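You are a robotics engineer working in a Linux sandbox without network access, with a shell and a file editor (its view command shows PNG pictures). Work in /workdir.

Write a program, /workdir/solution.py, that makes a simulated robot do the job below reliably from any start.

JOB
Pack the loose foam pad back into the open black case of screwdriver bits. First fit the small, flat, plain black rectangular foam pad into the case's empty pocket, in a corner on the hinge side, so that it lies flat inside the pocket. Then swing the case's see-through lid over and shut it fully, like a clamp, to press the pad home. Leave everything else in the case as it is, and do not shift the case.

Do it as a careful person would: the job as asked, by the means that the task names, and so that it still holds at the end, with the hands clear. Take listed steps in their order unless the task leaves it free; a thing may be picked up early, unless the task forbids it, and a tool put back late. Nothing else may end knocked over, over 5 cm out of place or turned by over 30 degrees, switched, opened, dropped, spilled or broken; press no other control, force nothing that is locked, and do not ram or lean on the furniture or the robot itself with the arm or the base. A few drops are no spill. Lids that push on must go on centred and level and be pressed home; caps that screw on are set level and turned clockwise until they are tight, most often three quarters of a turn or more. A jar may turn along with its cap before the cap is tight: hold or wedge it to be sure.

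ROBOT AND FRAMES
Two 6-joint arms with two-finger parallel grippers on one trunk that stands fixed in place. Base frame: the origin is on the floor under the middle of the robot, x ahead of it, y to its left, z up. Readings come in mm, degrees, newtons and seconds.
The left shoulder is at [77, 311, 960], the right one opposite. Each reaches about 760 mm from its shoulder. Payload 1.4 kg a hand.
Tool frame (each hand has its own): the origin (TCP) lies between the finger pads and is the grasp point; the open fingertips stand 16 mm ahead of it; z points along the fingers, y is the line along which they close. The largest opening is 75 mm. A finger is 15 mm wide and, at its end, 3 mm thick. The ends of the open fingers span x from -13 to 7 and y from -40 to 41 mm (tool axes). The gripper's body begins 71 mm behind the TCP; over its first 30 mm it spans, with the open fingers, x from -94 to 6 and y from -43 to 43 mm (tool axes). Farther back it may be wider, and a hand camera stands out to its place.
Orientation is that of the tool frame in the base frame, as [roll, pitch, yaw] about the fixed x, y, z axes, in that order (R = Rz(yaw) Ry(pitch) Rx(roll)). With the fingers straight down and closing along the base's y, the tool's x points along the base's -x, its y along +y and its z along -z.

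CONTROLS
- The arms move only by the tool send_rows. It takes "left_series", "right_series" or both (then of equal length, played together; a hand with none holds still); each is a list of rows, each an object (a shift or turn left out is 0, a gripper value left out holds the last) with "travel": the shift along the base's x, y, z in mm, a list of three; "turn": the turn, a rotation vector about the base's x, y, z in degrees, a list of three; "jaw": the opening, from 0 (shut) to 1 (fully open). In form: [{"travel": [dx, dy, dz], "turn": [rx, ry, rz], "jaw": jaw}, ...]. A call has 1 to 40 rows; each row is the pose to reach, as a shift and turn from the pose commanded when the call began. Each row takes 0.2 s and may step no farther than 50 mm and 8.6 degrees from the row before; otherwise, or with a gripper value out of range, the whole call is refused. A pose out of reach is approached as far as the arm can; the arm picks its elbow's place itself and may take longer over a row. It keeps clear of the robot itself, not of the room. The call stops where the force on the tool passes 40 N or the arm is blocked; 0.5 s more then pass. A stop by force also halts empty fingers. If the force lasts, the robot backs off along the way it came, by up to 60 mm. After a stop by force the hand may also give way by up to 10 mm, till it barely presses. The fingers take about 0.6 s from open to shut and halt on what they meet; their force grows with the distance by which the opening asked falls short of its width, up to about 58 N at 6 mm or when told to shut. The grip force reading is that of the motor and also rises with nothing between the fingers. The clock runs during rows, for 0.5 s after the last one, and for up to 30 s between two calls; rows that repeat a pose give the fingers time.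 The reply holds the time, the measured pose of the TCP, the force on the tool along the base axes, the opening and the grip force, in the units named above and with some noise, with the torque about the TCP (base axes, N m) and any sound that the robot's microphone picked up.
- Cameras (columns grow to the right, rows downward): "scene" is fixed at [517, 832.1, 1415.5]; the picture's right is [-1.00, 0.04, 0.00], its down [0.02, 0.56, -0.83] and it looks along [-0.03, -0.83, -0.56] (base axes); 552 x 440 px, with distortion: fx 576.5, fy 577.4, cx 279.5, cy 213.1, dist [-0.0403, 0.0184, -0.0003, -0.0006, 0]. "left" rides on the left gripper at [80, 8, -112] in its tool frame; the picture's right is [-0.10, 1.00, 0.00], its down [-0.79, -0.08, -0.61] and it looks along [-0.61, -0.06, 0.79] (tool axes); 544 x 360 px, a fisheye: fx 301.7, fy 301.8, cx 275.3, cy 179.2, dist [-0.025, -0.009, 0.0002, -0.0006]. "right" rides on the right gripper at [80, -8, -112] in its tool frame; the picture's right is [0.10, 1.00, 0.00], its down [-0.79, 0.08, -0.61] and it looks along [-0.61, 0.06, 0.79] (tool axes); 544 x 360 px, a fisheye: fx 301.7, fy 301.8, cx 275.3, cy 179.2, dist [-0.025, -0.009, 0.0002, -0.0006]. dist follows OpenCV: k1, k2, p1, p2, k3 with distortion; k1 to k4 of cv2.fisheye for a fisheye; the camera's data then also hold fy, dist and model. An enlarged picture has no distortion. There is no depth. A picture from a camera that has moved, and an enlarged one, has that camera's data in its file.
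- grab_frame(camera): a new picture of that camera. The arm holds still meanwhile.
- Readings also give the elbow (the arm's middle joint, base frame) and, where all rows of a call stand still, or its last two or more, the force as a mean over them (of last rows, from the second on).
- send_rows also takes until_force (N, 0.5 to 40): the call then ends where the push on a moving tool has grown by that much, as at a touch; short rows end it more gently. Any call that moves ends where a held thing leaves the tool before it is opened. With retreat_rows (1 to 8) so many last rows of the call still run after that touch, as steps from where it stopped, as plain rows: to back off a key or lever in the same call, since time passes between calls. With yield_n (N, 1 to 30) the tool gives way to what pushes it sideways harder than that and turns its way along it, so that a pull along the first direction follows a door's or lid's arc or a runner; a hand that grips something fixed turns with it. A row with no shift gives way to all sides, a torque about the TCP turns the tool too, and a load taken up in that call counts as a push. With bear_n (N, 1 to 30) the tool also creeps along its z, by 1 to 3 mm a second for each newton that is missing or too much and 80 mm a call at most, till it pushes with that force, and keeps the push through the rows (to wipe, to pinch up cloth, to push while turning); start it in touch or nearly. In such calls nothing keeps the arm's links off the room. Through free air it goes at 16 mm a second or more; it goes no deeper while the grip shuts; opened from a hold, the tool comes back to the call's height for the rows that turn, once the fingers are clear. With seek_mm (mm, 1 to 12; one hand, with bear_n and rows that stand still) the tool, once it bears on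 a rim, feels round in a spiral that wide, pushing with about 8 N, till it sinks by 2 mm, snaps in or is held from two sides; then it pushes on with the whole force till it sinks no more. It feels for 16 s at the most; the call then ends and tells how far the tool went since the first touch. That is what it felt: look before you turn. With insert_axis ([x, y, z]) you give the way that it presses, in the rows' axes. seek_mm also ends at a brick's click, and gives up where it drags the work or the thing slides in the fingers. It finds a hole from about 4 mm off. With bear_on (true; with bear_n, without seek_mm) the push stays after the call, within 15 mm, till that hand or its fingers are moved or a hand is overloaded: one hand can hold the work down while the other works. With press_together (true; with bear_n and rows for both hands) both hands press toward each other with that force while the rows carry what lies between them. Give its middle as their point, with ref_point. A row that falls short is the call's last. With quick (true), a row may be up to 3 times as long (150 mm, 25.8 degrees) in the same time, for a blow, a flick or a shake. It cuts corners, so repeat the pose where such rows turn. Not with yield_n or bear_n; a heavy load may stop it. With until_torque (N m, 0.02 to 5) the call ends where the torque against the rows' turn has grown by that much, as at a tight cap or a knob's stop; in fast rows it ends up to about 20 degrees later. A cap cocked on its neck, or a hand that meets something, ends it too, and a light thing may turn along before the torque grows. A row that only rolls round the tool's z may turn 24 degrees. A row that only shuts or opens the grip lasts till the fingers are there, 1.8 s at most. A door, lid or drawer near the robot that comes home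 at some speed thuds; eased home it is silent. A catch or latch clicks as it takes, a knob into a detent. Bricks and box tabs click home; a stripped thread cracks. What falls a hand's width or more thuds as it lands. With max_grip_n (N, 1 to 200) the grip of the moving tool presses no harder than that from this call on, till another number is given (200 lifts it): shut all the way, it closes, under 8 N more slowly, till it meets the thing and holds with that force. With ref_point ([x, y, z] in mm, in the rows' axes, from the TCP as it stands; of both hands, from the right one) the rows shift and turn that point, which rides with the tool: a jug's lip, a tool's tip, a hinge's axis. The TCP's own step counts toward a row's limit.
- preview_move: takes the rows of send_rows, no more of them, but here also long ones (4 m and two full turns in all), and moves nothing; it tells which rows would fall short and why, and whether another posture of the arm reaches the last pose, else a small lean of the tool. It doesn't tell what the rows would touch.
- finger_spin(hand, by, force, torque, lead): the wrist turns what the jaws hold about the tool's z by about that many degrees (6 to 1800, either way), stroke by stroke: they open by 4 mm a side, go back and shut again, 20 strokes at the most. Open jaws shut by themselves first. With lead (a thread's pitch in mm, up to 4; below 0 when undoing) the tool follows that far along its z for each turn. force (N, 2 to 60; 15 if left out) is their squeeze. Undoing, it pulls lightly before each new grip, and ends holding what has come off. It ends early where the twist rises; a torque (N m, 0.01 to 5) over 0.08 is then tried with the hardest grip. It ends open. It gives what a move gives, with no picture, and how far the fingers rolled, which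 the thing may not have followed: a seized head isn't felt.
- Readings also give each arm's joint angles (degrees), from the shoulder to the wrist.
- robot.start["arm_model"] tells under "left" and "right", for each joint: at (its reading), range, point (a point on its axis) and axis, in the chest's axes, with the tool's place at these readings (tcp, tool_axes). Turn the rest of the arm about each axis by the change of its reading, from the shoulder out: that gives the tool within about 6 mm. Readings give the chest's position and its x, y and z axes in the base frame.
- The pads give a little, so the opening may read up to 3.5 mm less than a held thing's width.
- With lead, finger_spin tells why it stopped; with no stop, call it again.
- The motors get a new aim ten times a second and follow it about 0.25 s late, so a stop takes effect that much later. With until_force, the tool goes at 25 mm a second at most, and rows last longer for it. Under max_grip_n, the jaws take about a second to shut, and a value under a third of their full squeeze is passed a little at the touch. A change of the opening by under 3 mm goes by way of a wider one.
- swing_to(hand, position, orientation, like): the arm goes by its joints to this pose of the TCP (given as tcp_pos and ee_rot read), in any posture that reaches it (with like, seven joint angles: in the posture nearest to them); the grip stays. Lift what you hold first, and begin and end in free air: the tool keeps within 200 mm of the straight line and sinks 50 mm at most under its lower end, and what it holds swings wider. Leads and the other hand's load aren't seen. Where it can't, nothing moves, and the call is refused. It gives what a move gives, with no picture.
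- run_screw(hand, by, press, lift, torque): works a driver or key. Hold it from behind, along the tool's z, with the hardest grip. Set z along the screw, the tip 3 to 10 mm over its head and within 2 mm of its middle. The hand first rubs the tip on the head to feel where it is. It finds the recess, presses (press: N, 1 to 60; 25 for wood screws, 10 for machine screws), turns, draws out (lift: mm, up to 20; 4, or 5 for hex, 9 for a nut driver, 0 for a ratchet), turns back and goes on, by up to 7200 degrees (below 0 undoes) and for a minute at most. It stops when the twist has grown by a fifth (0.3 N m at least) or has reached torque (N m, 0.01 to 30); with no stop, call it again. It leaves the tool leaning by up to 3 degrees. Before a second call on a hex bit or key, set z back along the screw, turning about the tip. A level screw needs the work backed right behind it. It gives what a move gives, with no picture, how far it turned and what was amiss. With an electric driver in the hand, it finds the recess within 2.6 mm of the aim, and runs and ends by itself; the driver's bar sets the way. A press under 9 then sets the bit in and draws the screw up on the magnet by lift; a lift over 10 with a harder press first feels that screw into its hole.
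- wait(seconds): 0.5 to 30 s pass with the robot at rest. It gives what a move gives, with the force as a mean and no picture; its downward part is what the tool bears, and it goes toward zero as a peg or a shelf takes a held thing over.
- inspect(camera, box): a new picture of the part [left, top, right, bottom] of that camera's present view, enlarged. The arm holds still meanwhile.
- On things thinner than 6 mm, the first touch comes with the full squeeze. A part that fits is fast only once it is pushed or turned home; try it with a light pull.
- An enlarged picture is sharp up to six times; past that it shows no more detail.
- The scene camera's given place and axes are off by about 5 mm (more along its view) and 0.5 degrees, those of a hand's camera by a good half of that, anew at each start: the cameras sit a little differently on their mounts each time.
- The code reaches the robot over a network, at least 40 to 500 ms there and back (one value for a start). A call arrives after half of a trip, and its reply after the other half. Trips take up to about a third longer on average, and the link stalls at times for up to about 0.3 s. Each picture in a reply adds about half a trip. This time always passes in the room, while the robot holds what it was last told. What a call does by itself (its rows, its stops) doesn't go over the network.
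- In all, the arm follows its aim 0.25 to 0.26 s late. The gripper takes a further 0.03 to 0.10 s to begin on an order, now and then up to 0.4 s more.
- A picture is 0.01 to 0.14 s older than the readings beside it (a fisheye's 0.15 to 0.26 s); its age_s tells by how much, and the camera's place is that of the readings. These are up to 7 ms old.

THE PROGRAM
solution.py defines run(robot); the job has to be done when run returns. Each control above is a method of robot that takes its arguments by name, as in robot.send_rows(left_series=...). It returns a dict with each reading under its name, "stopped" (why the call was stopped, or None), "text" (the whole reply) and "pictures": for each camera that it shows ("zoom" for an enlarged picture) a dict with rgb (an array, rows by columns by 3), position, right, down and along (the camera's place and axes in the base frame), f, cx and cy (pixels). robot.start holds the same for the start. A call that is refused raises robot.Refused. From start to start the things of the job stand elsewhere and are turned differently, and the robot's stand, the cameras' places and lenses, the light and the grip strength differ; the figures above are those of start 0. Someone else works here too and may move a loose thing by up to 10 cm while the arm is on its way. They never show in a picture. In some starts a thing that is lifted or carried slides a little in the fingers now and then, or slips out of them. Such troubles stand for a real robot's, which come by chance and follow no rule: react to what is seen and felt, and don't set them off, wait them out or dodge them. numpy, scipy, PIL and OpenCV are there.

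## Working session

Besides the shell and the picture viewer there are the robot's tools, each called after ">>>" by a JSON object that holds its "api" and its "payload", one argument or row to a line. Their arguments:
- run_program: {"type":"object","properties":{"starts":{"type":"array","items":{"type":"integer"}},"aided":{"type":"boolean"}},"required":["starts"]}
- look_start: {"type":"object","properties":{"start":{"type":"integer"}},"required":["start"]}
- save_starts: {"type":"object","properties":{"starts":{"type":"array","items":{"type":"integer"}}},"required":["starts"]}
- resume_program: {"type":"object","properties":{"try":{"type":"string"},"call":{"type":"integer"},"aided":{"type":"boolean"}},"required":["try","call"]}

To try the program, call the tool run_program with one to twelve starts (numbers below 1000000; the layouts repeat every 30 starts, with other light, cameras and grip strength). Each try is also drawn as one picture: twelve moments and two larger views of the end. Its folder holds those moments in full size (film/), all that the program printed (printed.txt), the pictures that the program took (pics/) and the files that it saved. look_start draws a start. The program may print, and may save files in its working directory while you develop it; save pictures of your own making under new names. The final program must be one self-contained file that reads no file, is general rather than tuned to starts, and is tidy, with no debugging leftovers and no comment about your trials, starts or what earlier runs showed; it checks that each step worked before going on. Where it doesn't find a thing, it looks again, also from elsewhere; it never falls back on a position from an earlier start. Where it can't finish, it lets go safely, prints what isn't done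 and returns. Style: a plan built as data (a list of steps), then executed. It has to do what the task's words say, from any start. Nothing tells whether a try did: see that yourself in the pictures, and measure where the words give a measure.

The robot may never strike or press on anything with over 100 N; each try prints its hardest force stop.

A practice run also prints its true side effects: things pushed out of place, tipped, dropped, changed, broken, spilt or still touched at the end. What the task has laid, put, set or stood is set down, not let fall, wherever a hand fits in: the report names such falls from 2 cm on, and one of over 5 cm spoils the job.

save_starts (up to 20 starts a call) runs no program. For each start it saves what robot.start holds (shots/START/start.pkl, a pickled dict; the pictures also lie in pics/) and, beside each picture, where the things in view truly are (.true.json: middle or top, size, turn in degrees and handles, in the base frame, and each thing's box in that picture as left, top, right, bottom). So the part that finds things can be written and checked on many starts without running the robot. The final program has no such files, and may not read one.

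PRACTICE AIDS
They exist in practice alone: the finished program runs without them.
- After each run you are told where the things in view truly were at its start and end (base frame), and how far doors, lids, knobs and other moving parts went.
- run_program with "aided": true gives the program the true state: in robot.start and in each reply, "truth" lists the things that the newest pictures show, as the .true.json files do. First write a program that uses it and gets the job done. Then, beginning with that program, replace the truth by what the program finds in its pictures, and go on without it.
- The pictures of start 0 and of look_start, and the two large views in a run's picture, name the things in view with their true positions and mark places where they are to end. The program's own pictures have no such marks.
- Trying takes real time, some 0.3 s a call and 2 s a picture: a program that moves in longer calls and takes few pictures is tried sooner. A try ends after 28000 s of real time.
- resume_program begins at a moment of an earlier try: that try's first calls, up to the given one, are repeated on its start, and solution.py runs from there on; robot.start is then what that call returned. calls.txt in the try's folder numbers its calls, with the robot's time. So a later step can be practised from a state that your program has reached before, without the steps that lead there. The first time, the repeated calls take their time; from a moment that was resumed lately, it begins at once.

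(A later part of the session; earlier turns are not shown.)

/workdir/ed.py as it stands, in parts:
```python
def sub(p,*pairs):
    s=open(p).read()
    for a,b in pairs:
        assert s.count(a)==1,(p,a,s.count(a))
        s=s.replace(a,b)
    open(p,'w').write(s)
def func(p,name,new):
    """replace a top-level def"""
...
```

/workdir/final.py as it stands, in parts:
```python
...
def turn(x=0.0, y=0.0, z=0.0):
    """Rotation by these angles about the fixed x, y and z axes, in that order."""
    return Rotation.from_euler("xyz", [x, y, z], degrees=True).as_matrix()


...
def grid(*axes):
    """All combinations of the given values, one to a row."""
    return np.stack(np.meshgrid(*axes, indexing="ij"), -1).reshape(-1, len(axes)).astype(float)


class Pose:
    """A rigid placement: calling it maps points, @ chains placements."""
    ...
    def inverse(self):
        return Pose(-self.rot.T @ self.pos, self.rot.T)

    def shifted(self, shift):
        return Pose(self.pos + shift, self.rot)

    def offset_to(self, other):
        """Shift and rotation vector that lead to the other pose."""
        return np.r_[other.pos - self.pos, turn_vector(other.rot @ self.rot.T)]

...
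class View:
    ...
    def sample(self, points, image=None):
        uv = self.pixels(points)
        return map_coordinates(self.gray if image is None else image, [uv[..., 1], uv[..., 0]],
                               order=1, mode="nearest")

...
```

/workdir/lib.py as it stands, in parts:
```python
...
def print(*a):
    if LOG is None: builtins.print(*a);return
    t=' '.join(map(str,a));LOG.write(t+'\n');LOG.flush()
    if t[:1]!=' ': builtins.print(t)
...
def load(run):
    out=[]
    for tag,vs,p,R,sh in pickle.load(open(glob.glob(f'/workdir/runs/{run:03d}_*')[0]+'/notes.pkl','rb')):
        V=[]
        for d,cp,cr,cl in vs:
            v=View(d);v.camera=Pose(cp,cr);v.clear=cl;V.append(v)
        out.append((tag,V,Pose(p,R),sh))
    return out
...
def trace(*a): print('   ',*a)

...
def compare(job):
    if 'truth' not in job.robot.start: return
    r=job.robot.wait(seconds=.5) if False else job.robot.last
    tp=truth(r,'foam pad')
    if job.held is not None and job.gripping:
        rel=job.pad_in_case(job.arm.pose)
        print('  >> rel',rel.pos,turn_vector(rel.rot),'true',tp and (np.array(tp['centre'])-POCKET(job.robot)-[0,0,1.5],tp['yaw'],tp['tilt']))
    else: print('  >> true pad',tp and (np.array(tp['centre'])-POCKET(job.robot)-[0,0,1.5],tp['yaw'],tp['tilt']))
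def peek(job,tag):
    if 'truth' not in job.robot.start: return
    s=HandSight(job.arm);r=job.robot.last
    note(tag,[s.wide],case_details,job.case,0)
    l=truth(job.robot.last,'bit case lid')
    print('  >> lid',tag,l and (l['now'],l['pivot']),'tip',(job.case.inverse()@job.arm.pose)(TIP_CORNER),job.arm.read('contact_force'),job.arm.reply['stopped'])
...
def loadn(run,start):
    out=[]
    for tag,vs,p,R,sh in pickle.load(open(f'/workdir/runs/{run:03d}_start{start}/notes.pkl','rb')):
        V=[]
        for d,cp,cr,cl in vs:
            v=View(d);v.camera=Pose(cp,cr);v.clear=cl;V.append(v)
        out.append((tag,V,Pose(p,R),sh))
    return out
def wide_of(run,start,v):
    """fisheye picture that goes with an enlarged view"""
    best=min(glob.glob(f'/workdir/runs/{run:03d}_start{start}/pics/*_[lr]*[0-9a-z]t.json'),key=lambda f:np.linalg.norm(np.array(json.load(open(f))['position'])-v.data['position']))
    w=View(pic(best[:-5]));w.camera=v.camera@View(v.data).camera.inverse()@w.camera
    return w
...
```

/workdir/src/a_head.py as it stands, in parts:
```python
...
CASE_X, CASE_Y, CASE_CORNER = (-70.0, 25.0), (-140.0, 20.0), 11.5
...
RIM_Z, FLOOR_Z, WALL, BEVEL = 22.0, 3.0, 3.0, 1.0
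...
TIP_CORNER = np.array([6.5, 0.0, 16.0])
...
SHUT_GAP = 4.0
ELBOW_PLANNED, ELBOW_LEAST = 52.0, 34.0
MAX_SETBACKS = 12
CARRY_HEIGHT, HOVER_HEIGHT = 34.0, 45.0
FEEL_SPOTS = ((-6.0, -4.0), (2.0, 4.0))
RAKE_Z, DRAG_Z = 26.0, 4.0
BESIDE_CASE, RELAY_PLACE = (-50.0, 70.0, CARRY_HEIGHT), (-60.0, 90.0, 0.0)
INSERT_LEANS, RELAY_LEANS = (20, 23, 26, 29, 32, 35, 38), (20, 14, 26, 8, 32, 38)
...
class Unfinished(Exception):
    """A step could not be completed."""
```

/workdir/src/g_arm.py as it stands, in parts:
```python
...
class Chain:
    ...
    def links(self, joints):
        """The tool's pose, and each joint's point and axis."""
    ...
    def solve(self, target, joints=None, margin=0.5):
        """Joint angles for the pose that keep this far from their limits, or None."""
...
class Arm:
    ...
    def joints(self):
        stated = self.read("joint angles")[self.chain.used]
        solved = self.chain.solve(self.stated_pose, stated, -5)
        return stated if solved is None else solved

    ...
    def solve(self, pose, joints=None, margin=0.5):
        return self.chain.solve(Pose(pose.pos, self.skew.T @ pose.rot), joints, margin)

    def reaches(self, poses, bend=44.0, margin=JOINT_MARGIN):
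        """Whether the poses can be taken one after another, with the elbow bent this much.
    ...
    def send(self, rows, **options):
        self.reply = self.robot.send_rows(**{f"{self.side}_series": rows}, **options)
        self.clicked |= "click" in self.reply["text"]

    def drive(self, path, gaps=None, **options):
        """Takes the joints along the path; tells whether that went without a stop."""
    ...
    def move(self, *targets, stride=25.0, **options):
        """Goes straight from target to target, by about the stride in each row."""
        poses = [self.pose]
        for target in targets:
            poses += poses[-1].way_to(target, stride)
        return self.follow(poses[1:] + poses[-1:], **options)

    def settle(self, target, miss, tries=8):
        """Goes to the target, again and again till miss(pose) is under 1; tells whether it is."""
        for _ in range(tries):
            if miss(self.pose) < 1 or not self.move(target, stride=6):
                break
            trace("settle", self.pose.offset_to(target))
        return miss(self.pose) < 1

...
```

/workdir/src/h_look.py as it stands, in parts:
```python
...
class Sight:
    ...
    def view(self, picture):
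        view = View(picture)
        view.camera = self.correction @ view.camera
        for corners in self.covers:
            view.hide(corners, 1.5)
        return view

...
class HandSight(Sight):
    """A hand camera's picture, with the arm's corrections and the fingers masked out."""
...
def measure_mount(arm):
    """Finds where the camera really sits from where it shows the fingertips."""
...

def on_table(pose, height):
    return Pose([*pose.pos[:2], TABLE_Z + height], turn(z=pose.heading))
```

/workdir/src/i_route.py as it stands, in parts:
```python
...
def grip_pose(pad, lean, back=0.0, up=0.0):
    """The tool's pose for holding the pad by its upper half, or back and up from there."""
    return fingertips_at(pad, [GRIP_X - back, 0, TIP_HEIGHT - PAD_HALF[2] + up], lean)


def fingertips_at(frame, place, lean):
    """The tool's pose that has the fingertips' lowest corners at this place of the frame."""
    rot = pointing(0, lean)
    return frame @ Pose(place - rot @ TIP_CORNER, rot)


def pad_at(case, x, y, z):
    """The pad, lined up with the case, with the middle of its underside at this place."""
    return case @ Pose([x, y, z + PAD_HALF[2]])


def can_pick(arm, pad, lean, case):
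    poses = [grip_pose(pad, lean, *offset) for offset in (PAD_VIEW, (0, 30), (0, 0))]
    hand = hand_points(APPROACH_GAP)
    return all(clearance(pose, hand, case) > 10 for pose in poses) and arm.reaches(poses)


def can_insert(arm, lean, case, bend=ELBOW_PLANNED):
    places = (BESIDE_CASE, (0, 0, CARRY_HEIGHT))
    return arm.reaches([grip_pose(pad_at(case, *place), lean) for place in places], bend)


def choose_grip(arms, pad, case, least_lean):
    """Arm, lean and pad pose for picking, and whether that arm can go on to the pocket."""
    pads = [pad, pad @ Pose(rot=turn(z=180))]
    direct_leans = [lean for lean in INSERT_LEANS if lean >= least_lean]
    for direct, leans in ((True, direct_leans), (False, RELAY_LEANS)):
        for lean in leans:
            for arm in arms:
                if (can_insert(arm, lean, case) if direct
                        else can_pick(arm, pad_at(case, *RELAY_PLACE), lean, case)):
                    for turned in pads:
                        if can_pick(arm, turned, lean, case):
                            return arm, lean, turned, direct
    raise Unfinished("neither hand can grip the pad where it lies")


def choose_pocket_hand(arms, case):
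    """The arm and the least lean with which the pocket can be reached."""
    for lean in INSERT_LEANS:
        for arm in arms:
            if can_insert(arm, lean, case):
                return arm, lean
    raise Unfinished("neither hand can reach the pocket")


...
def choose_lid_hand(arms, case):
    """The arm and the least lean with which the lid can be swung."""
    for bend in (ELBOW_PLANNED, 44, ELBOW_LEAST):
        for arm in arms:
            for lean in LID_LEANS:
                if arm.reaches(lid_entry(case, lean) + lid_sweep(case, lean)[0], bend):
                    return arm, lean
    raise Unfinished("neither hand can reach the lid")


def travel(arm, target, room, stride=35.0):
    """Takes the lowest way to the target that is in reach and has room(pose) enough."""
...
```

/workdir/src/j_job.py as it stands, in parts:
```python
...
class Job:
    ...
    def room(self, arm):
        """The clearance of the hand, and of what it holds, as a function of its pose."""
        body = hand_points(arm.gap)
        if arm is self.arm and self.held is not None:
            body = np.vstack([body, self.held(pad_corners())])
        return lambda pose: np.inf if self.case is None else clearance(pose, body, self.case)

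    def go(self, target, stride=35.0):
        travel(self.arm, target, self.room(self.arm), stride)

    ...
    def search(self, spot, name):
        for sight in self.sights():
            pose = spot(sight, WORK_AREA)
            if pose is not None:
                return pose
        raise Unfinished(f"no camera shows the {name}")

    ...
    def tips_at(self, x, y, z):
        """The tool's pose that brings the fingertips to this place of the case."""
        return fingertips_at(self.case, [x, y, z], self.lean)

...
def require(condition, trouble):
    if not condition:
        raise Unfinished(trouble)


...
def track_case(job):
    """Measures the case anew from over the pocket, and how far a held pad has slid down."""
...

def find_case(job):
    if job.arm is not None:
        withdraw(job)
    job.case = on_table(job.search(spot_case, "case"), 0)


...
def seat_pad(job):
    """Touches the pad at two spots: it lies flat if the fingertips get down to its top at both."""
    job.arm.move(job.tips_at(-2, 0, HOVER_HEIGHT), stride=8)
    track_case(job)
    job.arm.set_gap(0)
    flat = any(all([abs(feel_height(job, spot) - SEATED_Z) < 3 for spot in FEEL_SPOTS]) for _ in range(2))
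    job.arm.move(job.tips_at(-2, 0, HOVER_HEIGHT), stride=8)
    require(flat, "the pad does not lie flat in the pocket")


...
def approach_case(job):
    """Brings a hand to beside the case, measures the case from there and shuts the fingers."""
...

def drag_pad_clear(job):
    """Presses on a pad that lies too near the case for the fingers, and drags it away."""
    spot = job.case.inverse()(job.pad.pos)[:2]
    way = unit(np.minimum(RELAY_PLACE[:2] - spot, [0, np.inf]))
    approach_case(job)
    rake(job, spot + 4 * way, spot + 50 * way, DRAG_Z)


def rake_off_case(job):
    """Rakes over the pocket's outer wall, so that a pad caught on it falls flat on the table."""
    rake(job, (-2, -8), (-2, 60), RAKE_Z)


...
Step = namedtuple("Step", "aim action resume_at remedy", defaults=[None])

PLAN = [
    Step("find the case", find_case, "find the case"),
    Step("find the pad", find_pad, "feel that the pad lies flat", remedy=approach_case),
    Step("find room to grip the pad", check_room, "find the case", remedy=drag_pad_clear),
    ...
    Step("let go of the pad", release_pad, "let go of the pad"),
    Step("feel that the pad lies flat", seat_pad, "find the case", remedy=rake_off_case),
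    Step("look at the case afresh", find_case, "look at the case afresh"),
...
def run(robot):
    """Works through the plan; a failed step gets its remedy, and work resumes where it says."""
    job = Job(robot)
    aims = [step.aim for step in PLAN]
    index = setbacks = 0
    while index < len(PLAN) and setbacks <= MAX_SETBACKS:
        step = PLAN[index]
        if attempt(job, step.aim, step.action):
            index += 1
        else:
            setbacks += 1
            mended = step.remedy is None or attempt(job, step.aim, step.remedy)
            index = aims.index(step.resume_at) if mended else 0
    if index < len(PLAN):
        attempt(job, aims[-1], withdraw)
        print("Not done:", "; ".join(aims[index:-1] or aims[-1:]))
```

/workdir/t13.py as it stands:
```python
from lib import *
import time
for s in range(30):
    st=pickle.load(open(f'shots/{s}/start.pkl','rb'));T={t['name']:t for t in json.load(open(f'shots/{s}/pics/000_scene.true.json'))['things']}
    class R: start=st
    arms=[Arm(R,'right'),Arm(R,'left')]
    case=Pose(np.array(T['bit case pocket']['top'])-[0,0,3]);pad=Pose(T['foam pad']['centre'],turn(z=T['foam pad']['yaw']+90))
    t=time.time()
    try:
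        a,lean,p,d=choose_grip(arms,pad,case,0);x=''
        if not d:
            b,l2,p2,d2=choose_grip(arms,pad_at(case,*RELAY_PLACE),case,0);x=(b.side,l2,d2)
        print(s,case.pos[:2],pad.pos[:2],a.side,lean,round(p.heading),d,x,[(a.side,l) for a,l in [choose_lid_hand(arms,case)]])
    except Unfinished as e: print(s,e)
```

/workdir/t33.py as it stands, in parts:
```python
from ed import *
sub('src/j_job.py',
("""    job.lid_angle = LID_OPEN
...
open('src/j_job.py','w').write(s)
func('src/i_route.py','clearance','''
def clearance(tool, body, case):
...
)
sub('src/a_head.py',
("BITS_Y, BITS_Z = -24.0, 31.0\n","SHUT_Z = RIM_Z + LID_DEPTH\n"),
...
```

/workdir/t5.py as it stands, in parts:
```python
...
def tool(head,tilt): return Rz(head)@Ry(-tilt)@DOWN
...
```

```bash
cd /workdir; cat > solution.py <<'E'
import sys;sys.path.insert(0,'/workdir')
from lib import *
def run(robot):
    job=Job(robot);arm=job.arms[0]
    for place,lean in (([483,-20,720],20),([483,-20,720],32),([520,-150,720],20)):
        base=fingertips_at(Pose(place),[0,0,130],lean)
        travel(arm,base,lambda p:99);arm.drive([arm.joints])
        j0=arm.joints;print('posture',j0)
        for rows in (1,4):
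            out=[];c=arm.chain.links(j0)[0]
            for d in (0,.5,-.5,.5,-.5,0):
                n=arm.chain.links(j0+[0,d,0,0,0,0])[0];o=c.offset_to(n);c=n
                arm.send([{"travel":(o[:3]*k/rows).tolist(),"turn":(o[3:]*k/rows).tolist()} for k in range(1,rows+1)])
                out.append((arm.joints-j0)[1:4])
            print(rows,*out)
E
```

```text
(no output)
```

>>> {"api": "run_program", "payload": {
  "starts": [22],
  "aided": true
}}

```text
start 22: the program ran to its end; ended at 61 s after 42 calls; force stops 0; side effects: none; picture: runs/028_start22/film.png
truly, at the start (base frame, mm): foam pad middle [423.0, 47.0, 724.0], turned -133.0 degrees; bit case pocket top [542.0, -90.0, 723.0], turned -90.0 degrees; bit case lid middle [607.0, -150.0, 778.0], turned to 123.8 degrees (shut 0.0, open 180.0); square bit middle [483.0, -189.0, 737.0], turned -90.0 degrees; square bit middle [495.0, -197.0, 737.0], turned -90.0 degrees; flat bit middle [495.0, -213.0, 737.0], turned -90.0 degrees; square bit middle [507.0, -189.0, 737.0], turned -90.0 degrees; square bit middle [507.0, -197.0, 737.0], turned -90.0 degrees; flat bit middle [507.0, -213.0, 737.0], turned -90.0 degrees; flat bit middle [507.0, -221.0, 737.0], turned -90.0 degrees; star bit middle [507.0, -157.0, 737.0], turned -90.0 degrees; star bit middle [508.0, -141.0, 737.0], turned -90.0 degrees; square bit middle [520.0, -197.0, 737.0], turned -90.0 degrees; hex bit middle [520.0, -181.0, 737.0], turned -90.0 degrees; flat bit middle [520.0, -213.0, 737.0], turned -90.0 degrees; flat bit middle [520.0, -221.0, 737.0], turned -90.0 degrees
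truly, at the end (base frame, mm): foam pad middle [423.0, 47.0, 724.0], turned -133.0 degrees; bit case pocket top [542.0, -90.0, 723.0], turned -90.0 degrees; bit case lid middle [607.0, -150.0, 778.0], turned to 123.8 degrees (shut 0.0, open 180.0); star bit middle [520.0, -157.0, 737.0], turned -90.0 degrees; star bit middle [520.0, -149.0, 737.0], turned -90.0 degrees; hex bit middle [520.0, -165.0, 737.0], turned -90.0 degrees; star bit middle [507.0, -157.0, 737.0], turned -90.0 degrees; star bit middle [508.0, -149.0, 737.0], turned -90.0 degrees; star bit middle [532.0, -157.0, 737.0], turned -90.0 degrees; star bit middle [520.0, -141.0, 737.0], turned -90.0 degrees; star bit middle [532.0, -149.0, 737.0], turned -90.0 degrees; hex bit middle [507.0, -165.0, 737.0], turned -90.0 degrees; hex bit middle [532.0, -165.0, 737.0], turned -90.0 degrees; hex bit middle [520.0, -173.0, 737.0], turned -90.0 degrees; star bit middle [508.0, -141.0, 737.0], turned -90.0 degrees; star bit middle [532.0, -141.0, 737.0], turned -90.0 degrees
truly, parts that move: bit case lid turns from 0 (shut) to 180 (open) degrees: 123.8 at the start, 123.8 to 123.8 on the way, 123.8 at the end
    travel right 0.0 0.0 8
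posture [ 34.3   50.15  58.08  54.9  101.08  32.63]
1 [ 0.03 -0.1   0.09] [ 0.01  0.27 -0.07] [-0.07  0.32 -0.11] [ 0.05  0.42 -0.45] [-0.03 -0.3   0.06] [ 0.04 -0.35  0.04]
4 [ 0.04 -0.33  0.02] [ 0.3  -0.34  0.4 ] [-0.04  0.83 -0.6 ] [-0.06  0.86 -0.59] [ 0.01  0.47 -0.2 ] [ 0.02  0.45 -0.19]
    travel right 0.0 0.0 4
posture [ 37.19  39.37  80.06  34.28 108.57  32.81]
1 [-0.01 -0.01  0.02] [-0.03  0.11  0.32] [-0.11  0.12  0.17] [ 0.03  0.19 -0.03] [-0.15  0.29 -0.1 ] [-0.03  0.18  0.2 ]
4 [-0.03  0.12  0.25] [0.01 0.1  0.24] [-0.02  0.01  0.25] [ 0.    0.13 -0.11] [-0.06  0.09  0.02] [-0.   -0.01  0.38]
    travel right 0.0 0.0 5
posture [18.2  41.99 73.6  45.2  96.38 17.43]
1 [ 0.   -0.01  0.  ] [ 0.11 -0.11  0.1 ] [-0.03 -0.28  0.82] [0.04 0.49 0.07] [-0.08 -0.03  0.51] [ 0.02 -0.14  0.7 ]
4 [-0.03 -0.1   0.66] [0.03 0.12 0.23] [-0.06 -0.3   0.83] [ 0.04 -0.05  0.29] [-0.05 -0.17  0.45] [-0.04 -0.15  0.38]
```

```bash
cd /workdir; python - <<'E'
import re,glob,numpy as np
for f in sorted(glob.glob('runs/025_*/log.txt')):
    side=None;D={'left':[],'right':[]}
    for l in open(f):
        m=re.search(r'travel (left|right)',l)
        if m: side=m.group(1)
        m=re.search(r'lead off \[(.*?)\]',l)
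        if m: D[side].append(list(map(float,m.group(1).split())))
    for s,v in D.items():
        if v: print(f[5:17],s,len(v),np.round(np.sqrt((np.array(v)**2).mean(0)),2))
E
python - <<'E'
import pickle,numpy as np
np.set_printoptions(precision=2,suppress=True,linewidth=200)
for s in (22,13):
    st=pickle.load(open(f'/workdir/shots/{s}/start.pkl','rb'))
    for side in ('left','right'):
        m=st['arm_model'][side];print(s,side,m['at'],m['point'][1],m['point'][3],m['point'][4],m['tcp'],st[side+'_tcp_pos'])
E
```

```text
025_start12/ left 6 [0.07 0.05 0.04 0.07 0.06 0.05]
025_start12/ right 14 [0.09 0.05 0.28 0.28 0.06 0.05]
025_start13/ left 10 [0.07 0.09 0.39 0.32 0.05 0.11]
025_start13/ right 1 [0.03 0.05 0.04 0.08 0.04 0.06]
025_start19/ left 10 [0.08 0.04 0.14 0.15 0.04 0.05]
025_start19/ right 12 [0.13 0.06 0.53 0.38 0.06 0.08]
025_start22/ right 20 [0.09 0.08 0.36 0.33 0.07 0.06]
025_start24/ right 19 [0.07 0.04 0.15 0.2  0.07 0.04]
025_start26/ left 5 [0.08 0.05 0.05 0.18 0.06 0.03]
025_start26/ right 16 [0.07 0.07 0.18 0.2  0.08 0.06]
22 left [44.51, 18.01, 0.0, 77.85, 83.54, 89.4, 44.3] [74.2, 286.0, 0.0] [132.5, 228.7, 251.1] [310.6, 53.6, 285.7] [267.2, 50.8, 45.4] [267.2, 50.7, 1005.4]
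22 right [18.55, 17.22, 0.0, 93.24, 69.26, 89.58, 18.65] [79.0, -293.6, 0.0] [153.1, -268.8, 252.2] [390.6, -189.1, 222.7] [347.3, -187.5, -17.7] [347.4, -187.7, 942.3]
13 left [17.74, 15.51, 0.0, 89.04, 75.3, 90.4, 17.76] [79.0, 293.9, 0.0] [146.3, 272.4, 254.4] [386.5, 195.5, 250.9] [343.5, 196.5, 10.4] [343.4, 196.5, 970.5]
13 right [20.0, 19.23, 0.0, 90.41, 69.93, 89.46, 19.93] [78.8, -293.1, 0.0] [160.5, -263.4, 249.3] [396.3, -177.6, 223.4] [353.4, -175.6, -17.0] [353.4, -175.6, 942.9]
```

```bash
cd /workdir; cat > solution.py <<'E'
import sys;sys.path.insert(0,'/workdir')
from lib import *
def run(robot):
    job=Job(robot);rng=np.random.default_rng(1)
    for arm,place,lean in ((job.arms[0],[483,-20,720],20),(job.arms[1],[540,100,720],26)):
        job.use(arm)
        base=fingertips_at(Pose(place),[0,0,80],lean)
        travel(arm,base,lambda p:99);arm.send([{"jaw":.64}],max_grip_n=10)
        out={0:[],1:[]}
        for k in range(16):
            arm.move(base.shifted(rng.uniform(-4,4,3)),stride=6);p=arm.pose
            if k%2: arm.drive([arm.joints])
            arm.send([{"jaw":.3}],max_grip_n=10)
            out[k%2].append(p.offset_to(arm.pose)[:3])
            arm.send([{"jaw":.64}],max_grip_n=10)
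        for m in out: print(arm.side,arm.joints[2].round(),'lead off' if m else 'lead on ',np.sqrt((np.array(out[m])**2).mean(0)),np.array(out[m])[:,2])
E
```

```text
(no output)
```

>>> {"api": "run_program", "payload": {
  "starts": [22,13],
  "aided": true
}}

```text
start 22: the program ran to its end; ended at 217 s after 118 calls; force stops 0; side effects: none; picture: runs/029_start22/film.png
truly, at the start (base frame, mm): foam pad middle [423.0, 47.0, 724.0], turned -133.0 degrees; bit case pocket top [542.0, -90.0, 723.0], turned -90.0 degrees; bit case lid middle [607.0, -150.0, 778.0], turned to 123.8 degrees (shut 0.0, open 180.0); square bit middle [483.0, -189.0, 737.0], turned -90.0 degrees; square bit middle [495.0, -197.0, 737.0], turned -90.0 degrees; flat bit middle [495.0, -213.0, 737.0], turned -90.0 degrees; square bit middle [507.0, -189.0, 737.0], turned -90.0 degrees; square bit middle [507.0, -197.0, 737.0], turned -90.0 degrees; flat bit middle [507.0, -213.0, 737.0], turned -90.0 degrees; flat bit middle [507.0, -221.0, 737.0], turned -90.0 degrees; star bit middle [507.0, -157.0, 737.0], turned -90.0 degrees; star bit middle [508.0, -141.0, 737.0], turned -90.0 degrees; square bit middle [520.0, -197.0, 737.0], turned -90.0 degrees; hex bit middle [520.0, -181.0, 737.0], turned -90.0 degrees; flat bit middle [520.0, -213.0, 737.0], turned -90.0 degrees; flat bit middle [520.0, -221.0, 737.0], turned -90.0 degrees
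truly, at the end (base frame, mm): foam pad middle [423.0, 47.0, 724.0], turned -133.0 degrees; bit case pocket top [542.0, -90.0, 723.0], turned -90.0 degrees; bit case lid middle [607.0, -150.0, 778.0], turned to 123.8 degrees (shut 0.0, open 180.0); small opening pick middle [490.0, -89.0, 733.0], turned -90.0 degrees; bit magnetiser middle [497.0, -90.0, 727.0], turned -90.0 degrees; cross bit middle [544.0, -117.0, 737.0], turned -90.0 degrees; cross bit middle [520.0, -117.0, 737.0], turned -90.0 degrees; cross bit middle [532.0, -133.0, 737.0], turned -90.0 degrees; cross bit middle [544.0, -133.0, 737.0], turned -90.0 degrees; star bit middle [508.0, -141.0, 737.0], turned -90.0 degrees; star bit middle [532.0, -149.0, 737.0], turned -90.0 degrees; star bit middle [544.0, -157.0, 737.0], turned -90.0 degrees; star bit middle [507.0, -157.0, 737.0], turned -90.0 degrees; power adapter middle [625.0, -150.0, 749.0], turned 0.0 degrees; bit case middle [521.0, -160.0, 731.0], turned -90.0 degrees; hex bit middle [544.0, -165.0, 737.0], turned -90.0 degrees
truly, parts that move: bit case lid turns from 0 (shut) to 180 (open) degrees: 123.8 at the start, 123.8 to 123.8 on the way, 123.8 at the end
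    travel left 0.0 0.0 12
    travel right 0.0 0.0 9
right 65.0 lead on  [1.05 0.99 2.78] [-3.8  1.  -0.7  0.3 -0.4 -5.   1.1 -4.4]
right 65.0 lead off [0.64 1.07 1.26] [ 1.4 -0.2  0.6  1.1  2.1  0.9  1.9 -0.5]
    travel right 0.0 0.0 14
    travel left 0.0 0.0 13
left 75.0 lead on  [0.93 0.67 0.79] [-0.5  1.4 -0.1  0.4  1.3  0.3  0.1 -0.9]
left 75.0 lead off [0.73 0.47 0.94] [ 0.4  0.   0.1  1.  -0.4 -1.8 -1.3  0.9]

start 13: the program ran to its end; ended at 177 s after 118 calls; force stops 0; side effects: none; picture: runs/029_start13/film.png
truly, at the start (base frame, mm): foam pad middle [589.0, 187.0, 724.0], turned -49.0 degrees; bit case pocket top [592.0, 10.0, 723.0], turned -90.0 degrees; bit case lid middle [657.0, -50.0, 778.0], turned to 123.8 degrees (shut 0.0, open 180.0); bit case middle [571.0, -60.0, 731.0], turned -90.0 degrees; small opening pick middle [540.0, 11.0, 733.0], turned -90.0 degrees; bit magnetiser middle [547.0, 10.0, 727.0], turned -90.0 degrees; power adapter middle [675.0, -50.0, 749.0], turned 0.0 degrees
truly, at the end (base frame, mm): foam pad middle [589.0, 187.0, 724.0], turned -49.0 degrees; bit case pocket top [592.0, 10.0, 723.0], turned -90.0 degrees; bit case lid middle [657.0, -50.0, 778.0], turned to 123.8 degrees (shut 0.0, open 180.0); small opening pick middle [540.0, 11.0, 733.0], turned -90.0 degrees; bit magnetiser middle [547.0, 10.0, 727.0], turned -90.0 degrees; bit case middle [571.0, -60.0, 731.0], turned -90.0 degrees; power adapter middle [675.0, -50.0, 749.0], turned 0.0 degrees; oil bottle middle [843.0, 388.0, 755.0], turned 0.0 degrees; laptop battery middle [430.0, -740.0, 728.0], turned -89.0 degrees
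truly, parts that move: bit case lid turns from 0 (shut) to 180 (open) degrees: 123.8 at the start, 123.8 to 123.8 on the way, 123.8 at the end
    travel left 0.0 0.0 7
    travel right 0.0 0.0 8
right 64.0 lead on  [1.23 0.86 2.39] [ 0.   3.6 -0.8  4.9  0.1 -2.1  1.3 -1.4]
right 64.0 lead off [0.95 0.89 1.14] [ 0.  -1.4 -0.6  0.3 -2.2 -0.5  1.2  1.2]
    travel right 0.0 0.0 14
    travel left 0.0 0.0 14
left 74.0 lead on  [1.   0.78 1.17] [ 2.   0.   0.2  1.8  0.8 -1.2  0.6 -1.1]
left 74.0 lead off [0.75 0.86 1.12] [ 1.3  0.4  0.4  1.  -0.7 -2.2 -0.9  0.9]
```

```bash
cd /workdir; cat > t36.py <<'E'
from lib import *
st=pickle.load(open('shots/22/start.pkl','rb'))
class R: start=st
for a in (Arm(R,'right'),Arm(R,'left')):
  for x in (492,542,592):
    for y in (-90,-40,10):
        case=Pose([x,y,720]);o=[]
        for lean in INSERT_LEANS:
            js=[a.solve(grip_pose(pad_at(case,*p),lean)) for p in (BESIDE_CASE,(0,0,23))]
            o.append('  -/ - ' if any(j is None for j in js) else '%3.0f/%3.0f'%(js[0][2],js[1][2]))
        print(a.side[0],x,y,*o)
E
OMP_NUM_THREADS=1 python t36.py
```

```text
r 492 -90  84/ 83  88/ 88  92/ 92  95/ 96  99/100 102/104 105/107
r 492 -40  70/ 72  74/ 77  78/ 82  82/ 86  86/ 91  90/ 94  93/ 98
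r 492 10  49/ 57  55/ 63  61/ 69  66/ 74  70/ 78  74/ 83  78/ 86
r 542 -90  66/ 63  72/ 69  77/ 75  81/ 80  86/ 85  90/ 89  93/ 93
r 542 -40  48/ 49  55/ 57  62/ 63  67/ 69  72/ 75  76/ 79  81/ 84
r 542 10   -/ -    -/ -   36/ 45  45/ 54  53/ 60  58/ 66  64/ 71
r 592 -90  39/ 24  49/ 41  57/ 51  63/ 59  69/ 66  74/ 71  79/ 77
r 592 -40   -/ -    -/ -   32/ 29  44/ 43  52/ 52  58/ 59  64/ 65
r 592 10   -/ -    -/ -    -/ -    -/ -    -/ -   29/ 39  41/ 49
l 492 -90   -/ -    -/ -   81/ 27  85/ 40  89/ 48  92/ 54  96/ 60
l 492 -40  86/ 44  90/ 52  94/ 58  97/ 64 101/ 69 104/ 74 107/ 78
l 492 10  96/ 64 100/ 70 104/ 75 107/ 79 111/ 84 114/ 88 117/ 91
l 542 -90   -/ -    -/ -    -/ -    -/ -    -/ -    -/ -   83/ 34
l 542 -40   -/ -    -/ -   79/ 21  84/ 38  88/ 48  92/ 55  96/ 61
l 542 10  81/ 34  85/ 45  90/ 54  94/ 61  98/ 66 102/ 72 105/ 76
l 592 -90   -/ -    -/ -    -/ -    -/ -    -/ -    -/ -    -/ - 
l 592 -40   -/ -    -/ -    -/ -    -/ -    -/ -    -/ -   81/ 30
l 592 10   -/ -    -/ -    -/ -   78/ 21  83/ 39  87/ 49  91/ 56
```

```bash
cd /workdir; cat > t37.py <<'E'
from ed import *
func('src/i_route.py','can_insert','''
def can_insert(arm, lean, case, bend):
    places = (BESIDE_CASE, (0, 0, RIM_Z))
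    return arm.reaches([grip_pose(pad_at(case, *place), lean) for place in places], bend)


def pocket_hands(arms, case):
    """The arms and leans that reach the pocket, those with the steadiest elbow first."""
    choices = [(arm, lean) for lean in INSERT_LEANS for arm in arms]
    for bend in INSERT_BENDS:
        able = [choice for choice in choices if can_insert(*choice, case, bend)]
        choices = [choice for choice in choices if choice not in able]
        yield from able


def relay_hands(arms, case):
    """The arms and leans that can lay the pad down beside the case."""
    return ((arm, lean) for lean in RELAY_LEANS for arm in arms
            if can_pick(arm, pad_at(case, *RELAY_PLACE), lean, case))
''')
func('src/i_route.py','choose_grip','''
def choose_grip(arms, pad, case, least_lean):
    """Arm, lean and pad pose for picking, and whether that arm can go on to the pocket."""
    for direct, hands in ((True, pocket_hands), (False, relay_hands)):
        for arm, lean in hands(arms, case):
            for turned in (pad, pad @ Pose(rot=turn(z=180))):
                if (lean >= least_lean or not direct) and can_pick(arm, turned, lean, case):
                    return arm, lean, turned, direct
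    raise Unfinished("neither hand can grip the pad where it lies")
''')
func('src/i_route.py','choose_pocket_hand','''
def choose_raking_hand(arms, case):
    """The arm and lean that reach both the pocket and the table beside it."""
    for arm, lean in pocket_hands(arms, case):
        if arm.reaches([fingertips_at(case, [0, RAKE_END, 0], lean)]):
            return arm, lean
    raise Unfinished("neither hand can reach the pocket")
''')
sub('src/i_route.py',("for bend in (ELBOW_PLANNED, 44, ELBOW_LEAST):","for bend in LID_BENDS:"))
sub('src/a_head.py',("ELBOW_PLANNED, ELBOW_LEAST = 52.0, 34.0","ELBOW_LEAST = 34.0\nINSERT_BENDS, LID_BENDS = (72.0, 62.0, 52.0), (52.0, 44.0, ELBOW_LEAST)"),
("((-6.0, -4.0), (2.0, 4.0))","((-8.0, -4.0), (-3.0, 4.0))"),("RAKE_Z, DRAG_Z = 26.0, 4.0","RAKE_Z, DRAG_Z, RAKE_END = 26.0, 4.0, 65.0"))
sub('src/j_job.py',("choose_pocket_hand","choose_raking_hand"),
("""seat_pad, "find the case", remedy=rake_off_case),""","""seat_pad, "find the case"),"""),
("remedy=approach_case","remedy=clear_wall"),
("""PLAN = [
""","""PLAN = [
    Step("check the hand cameras", check_cameras, "check the hand cameras"),
"""),
("aims.index(step.resume_at) if mended else 0",'aims.index(step.resume_at if mended else "find the case")'),
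("""def find_case(job):""","""def check_cameras(job):
    for arm in job.arms:
        measure_mount(arm)


def find_case(job):"""),
("job.tips_at(-2, 0, HOVER_HEIGHT), stride=8)\n    track_case","job.tips_at(-3, 0, HOVER_HEIGHT), stride=8)\n    track_case"),
("job.tips_at(-2, 0, HOVER_HEIGHT), stride=8)\n    require","job.tips_at(-3, 0, HOVER_HEIGHT), stride=8)\n    require"),
)
func('src/j_job.py','rake','''
def rake(job, x, y, height):
    """Draws the shut fingertips at this height from this spot away from the case."""
    arm = job.arm
    job.go(job.tips_at(x, y, HOVER_HEIGHT), stride=12)
    arm.move(job.tips_at(x, y, height + 12), stride=8)
    track_case(job)
    down = job.tips_at(x, y, height)
    arm.settle(down, lambda tool: abs(tool.pos[2] - down.pos[2]), tries=3)
    trace("rake from", (job.case.inverse() @ arm.pose)(TIP_CORNER))
    arm.move(job.tips_at(x, RAKE_END, height), stride=4)
    peek(job, "raked")
    compare(job)
    arm.move(job.tips_at(x, RAKE_END - 5, HOVER_HEIGHT), stride=8)
''')
func('src/j_job.py','drag_pad_clear','''
def drag_pad_clear(job):
    """Pushes a pad that lies too near the case away; with no gap to reach into, drags its top."""
    x, y, _ = job.case.inverse()(job.pad.pos)
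    approach_case(job)
    starts = [start for start in np.arange(y - 30, y + 5)
              if job.room(job.arm)(job.tips_at(x, start, DRAG_Z)) > 2]
    require(starts and y < RAKE_END + 15, "the fingertips cannot get at the pad")
    rake(job, x, starts[0], DRAG_Z)
''')
func('src/j_job.py','rake_off_case','''
def clear_wall(job):
    """Looks at the pocket's outer wall, and tips a pad that leans on it over onto the table."""
    approach_case(job)
    if shows_leaning_pad(HandSight(job.arm).wide, job.case):
        rake(job, -3, 5, RAKE_Z)
''')
sub('src/h_look.py',("def on_table(",'''def shows_leaning_pad(view, case):
    """Whether something dark covers the table just outside the pocket's wall."""
    near, beyond = (view.sample(case(grid(np.linspace(-25, 15), CASE_Y[1] + np.linspace(*span), [0])))
                    for span in ((8, 18), (35, 80)))
    trace("leaning", np.median(near) / np.percentile(beyond, 75))
    return np.median(near) < 0.35 * np.percentile(beyond, 75)


def on_table('''))
E
python t37.py; cat > t38.py <<'E'
from lib import *
for start in (12,13,19,22,24,26):
    N=loadn(25,start);k=[i for i,n in enumerate(N) if n[0]=='dropped'][0]
    for tag,V,p,sh in [n for n in N[k:] if n[0]=='spot case' and n[1][0].camera.pos[2]<1100][:3]:
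        w=wide_of(25,start,V[0]);builtins.print(start,p.inverse()(w.camera.pos),end='');shows_leaning_pad(w,p)
E
OMP_NUM_THREADS=1 python t38.py; time OMP_NUM_THREADS=1 python t13.py | cut -c1-120 | awk '{printf "%s | ", $0} NR%2==0{print ""}'
```

```text
12 [-156.77   69.39  141.41]    leaning 0.59597534
12 [ -11.23 -209.97  238.07]    leaning 0.05654601
13 [-197.77   78.35  101.97]    leaning 0.89115274
13 [ -44.65 -234.95  217.65]    leaning 0.016415268
19 [-169.48   44.99  145.09]    leaning 0.08757649
19 [-168.04   48.46  148.91]    leaning 0.110103466
19 [-165.9    47.05  143.19]    leaning 0.0924977
22 [-298.17 -119.42  266.91]    leaning 0.52811253
22 [-156.96   66.54  142.83]    leaning 0.5737199
22 [ -13.69 -214.12  243.  ]    leaning 0.08278073
24 [-160.18   43.02  139.18]    leaning 0.11632006
24 [-157.98   44.54  141.12]    leaning 0.4778245
24 [-160.81   43.5   136.48]    leaning 0.55054027
26 [-161.2    56.04  134.99]    leaning 0.48952064
26 [-164.32   43.34  136.69]    leaning 0.59235984
26 [-161.62   47.74  139.38]    leaning 0.659285
0 [592. -40.] [560. 192.] left 20 -44 False ('right', 38, True) [('right', 30)] | 1 [542. -40.] [486.  39.] right 35 63 True  [('right', 20)] | 
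2 [542. -40.] [555. 242.] left 35 -43 True  [('right', 20)] | 3 [492. -90.] [485. 139.] right 35 19 True  [('right', 8)] | 
4 [592. -40.] [510. 196.] left 20 -58 False ('right', 38, True) [('right', 30)] | 5 [542. -90.] [521.  -6.] right 29 -33 True  [('right', 16)] | 
6 [542.  10.] [514. 245.] left 38 -70 True  [('right', 24)] | 7 [492. -40.] [471. 242.] left 35 -37 True  [('right', 8)] | 
8 [542. -90.] [457.  83.] right 38 -24 True  [('right', 16)] | 9 [542. -90.] [468. 124.] right 35 4 True  [('right', 16)] | 
10 [542.  10.] [553. 239.] left 32 -96 True  [('right', 24)] | 11 [542. -40.] [459. 183.] right 38 70 True  [('right', 20)] | 
12 [542. -90.] [490. 101.] right 38 -6 True  [('right', 16)] | 13 [592.  10.] [589. 187.] left 38 41 True  [('right', 30)] | 
14 [492. -40.] [394. 152.] right 23 63 True  [('right', 8)] | 15 [542.  10.] [552. 183.] left 38 10 True  [('right', 24)] | 
16 [592. -90.] [557.  39.] left 26 -17 False ('right', 38, True) [('right', 27)] | 17 [492. -40.] [417. 112.] left 35 -56 True  [('right', 8)] | 
18 [542.  10.] [494. 279.] left 38 60 True  [('right', 24)] | 19 [492.  10.] [478. 260.] left 26 -10 True  [('right', 12)] | 
20 [542. -90.] [544. 147.] left 20 44 False ('right', 26, True) [('right', 16)] | 21 [592. -90.] [471. -49.] right 38 66 True  [('right', 27)] | 
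22 [542. -90.] [423.  47.] right 26 -43 True  [('right', 16)] | 23 [492. -90.] [444. 140.] left 35 -14 True  [('right', 8)] | 
24 [492. -90.] [392.  86.] right 20 37 True  [('right', 8)] | 25 [492. -40.] [462. 135.] left 35 1 True  [('right', 8)] | 
26 [492. -90.] [500. 116.] right 38 83 True  [('right', 8)] | 27 [542. -40.] [505. 161.] left 35 -28 True  [('right', 20)] | 
28 [492.  10.] [329. 181.] left 26 45 True  [('right', 12)] | 29 [542. -40.] [395.  52.] right 35 18 True  [('right', 20)] | 
real	0m19.614s
user	0m19.418s
sys	0m0.165s
```

```bash
cd /workdir; sed -i 's/< 0.35 \* np.percentile(beyond/< 0.27 * np.percentile(beyond/' src/h_look.py; sed -i 's/rake(job, -3, 5, RAKE_Z)/rake(job, -3, 0, RAKE_Z)/' src/j_job.py; rm -f locks/*; echo '[[-2,30,0],[-2,39,0],[-2,25,0],[-5,4,0],[-2,21,0],[-2,9,0]]' > drops.json; cp dropsol.py solution.py
```

```text
(no output)
```

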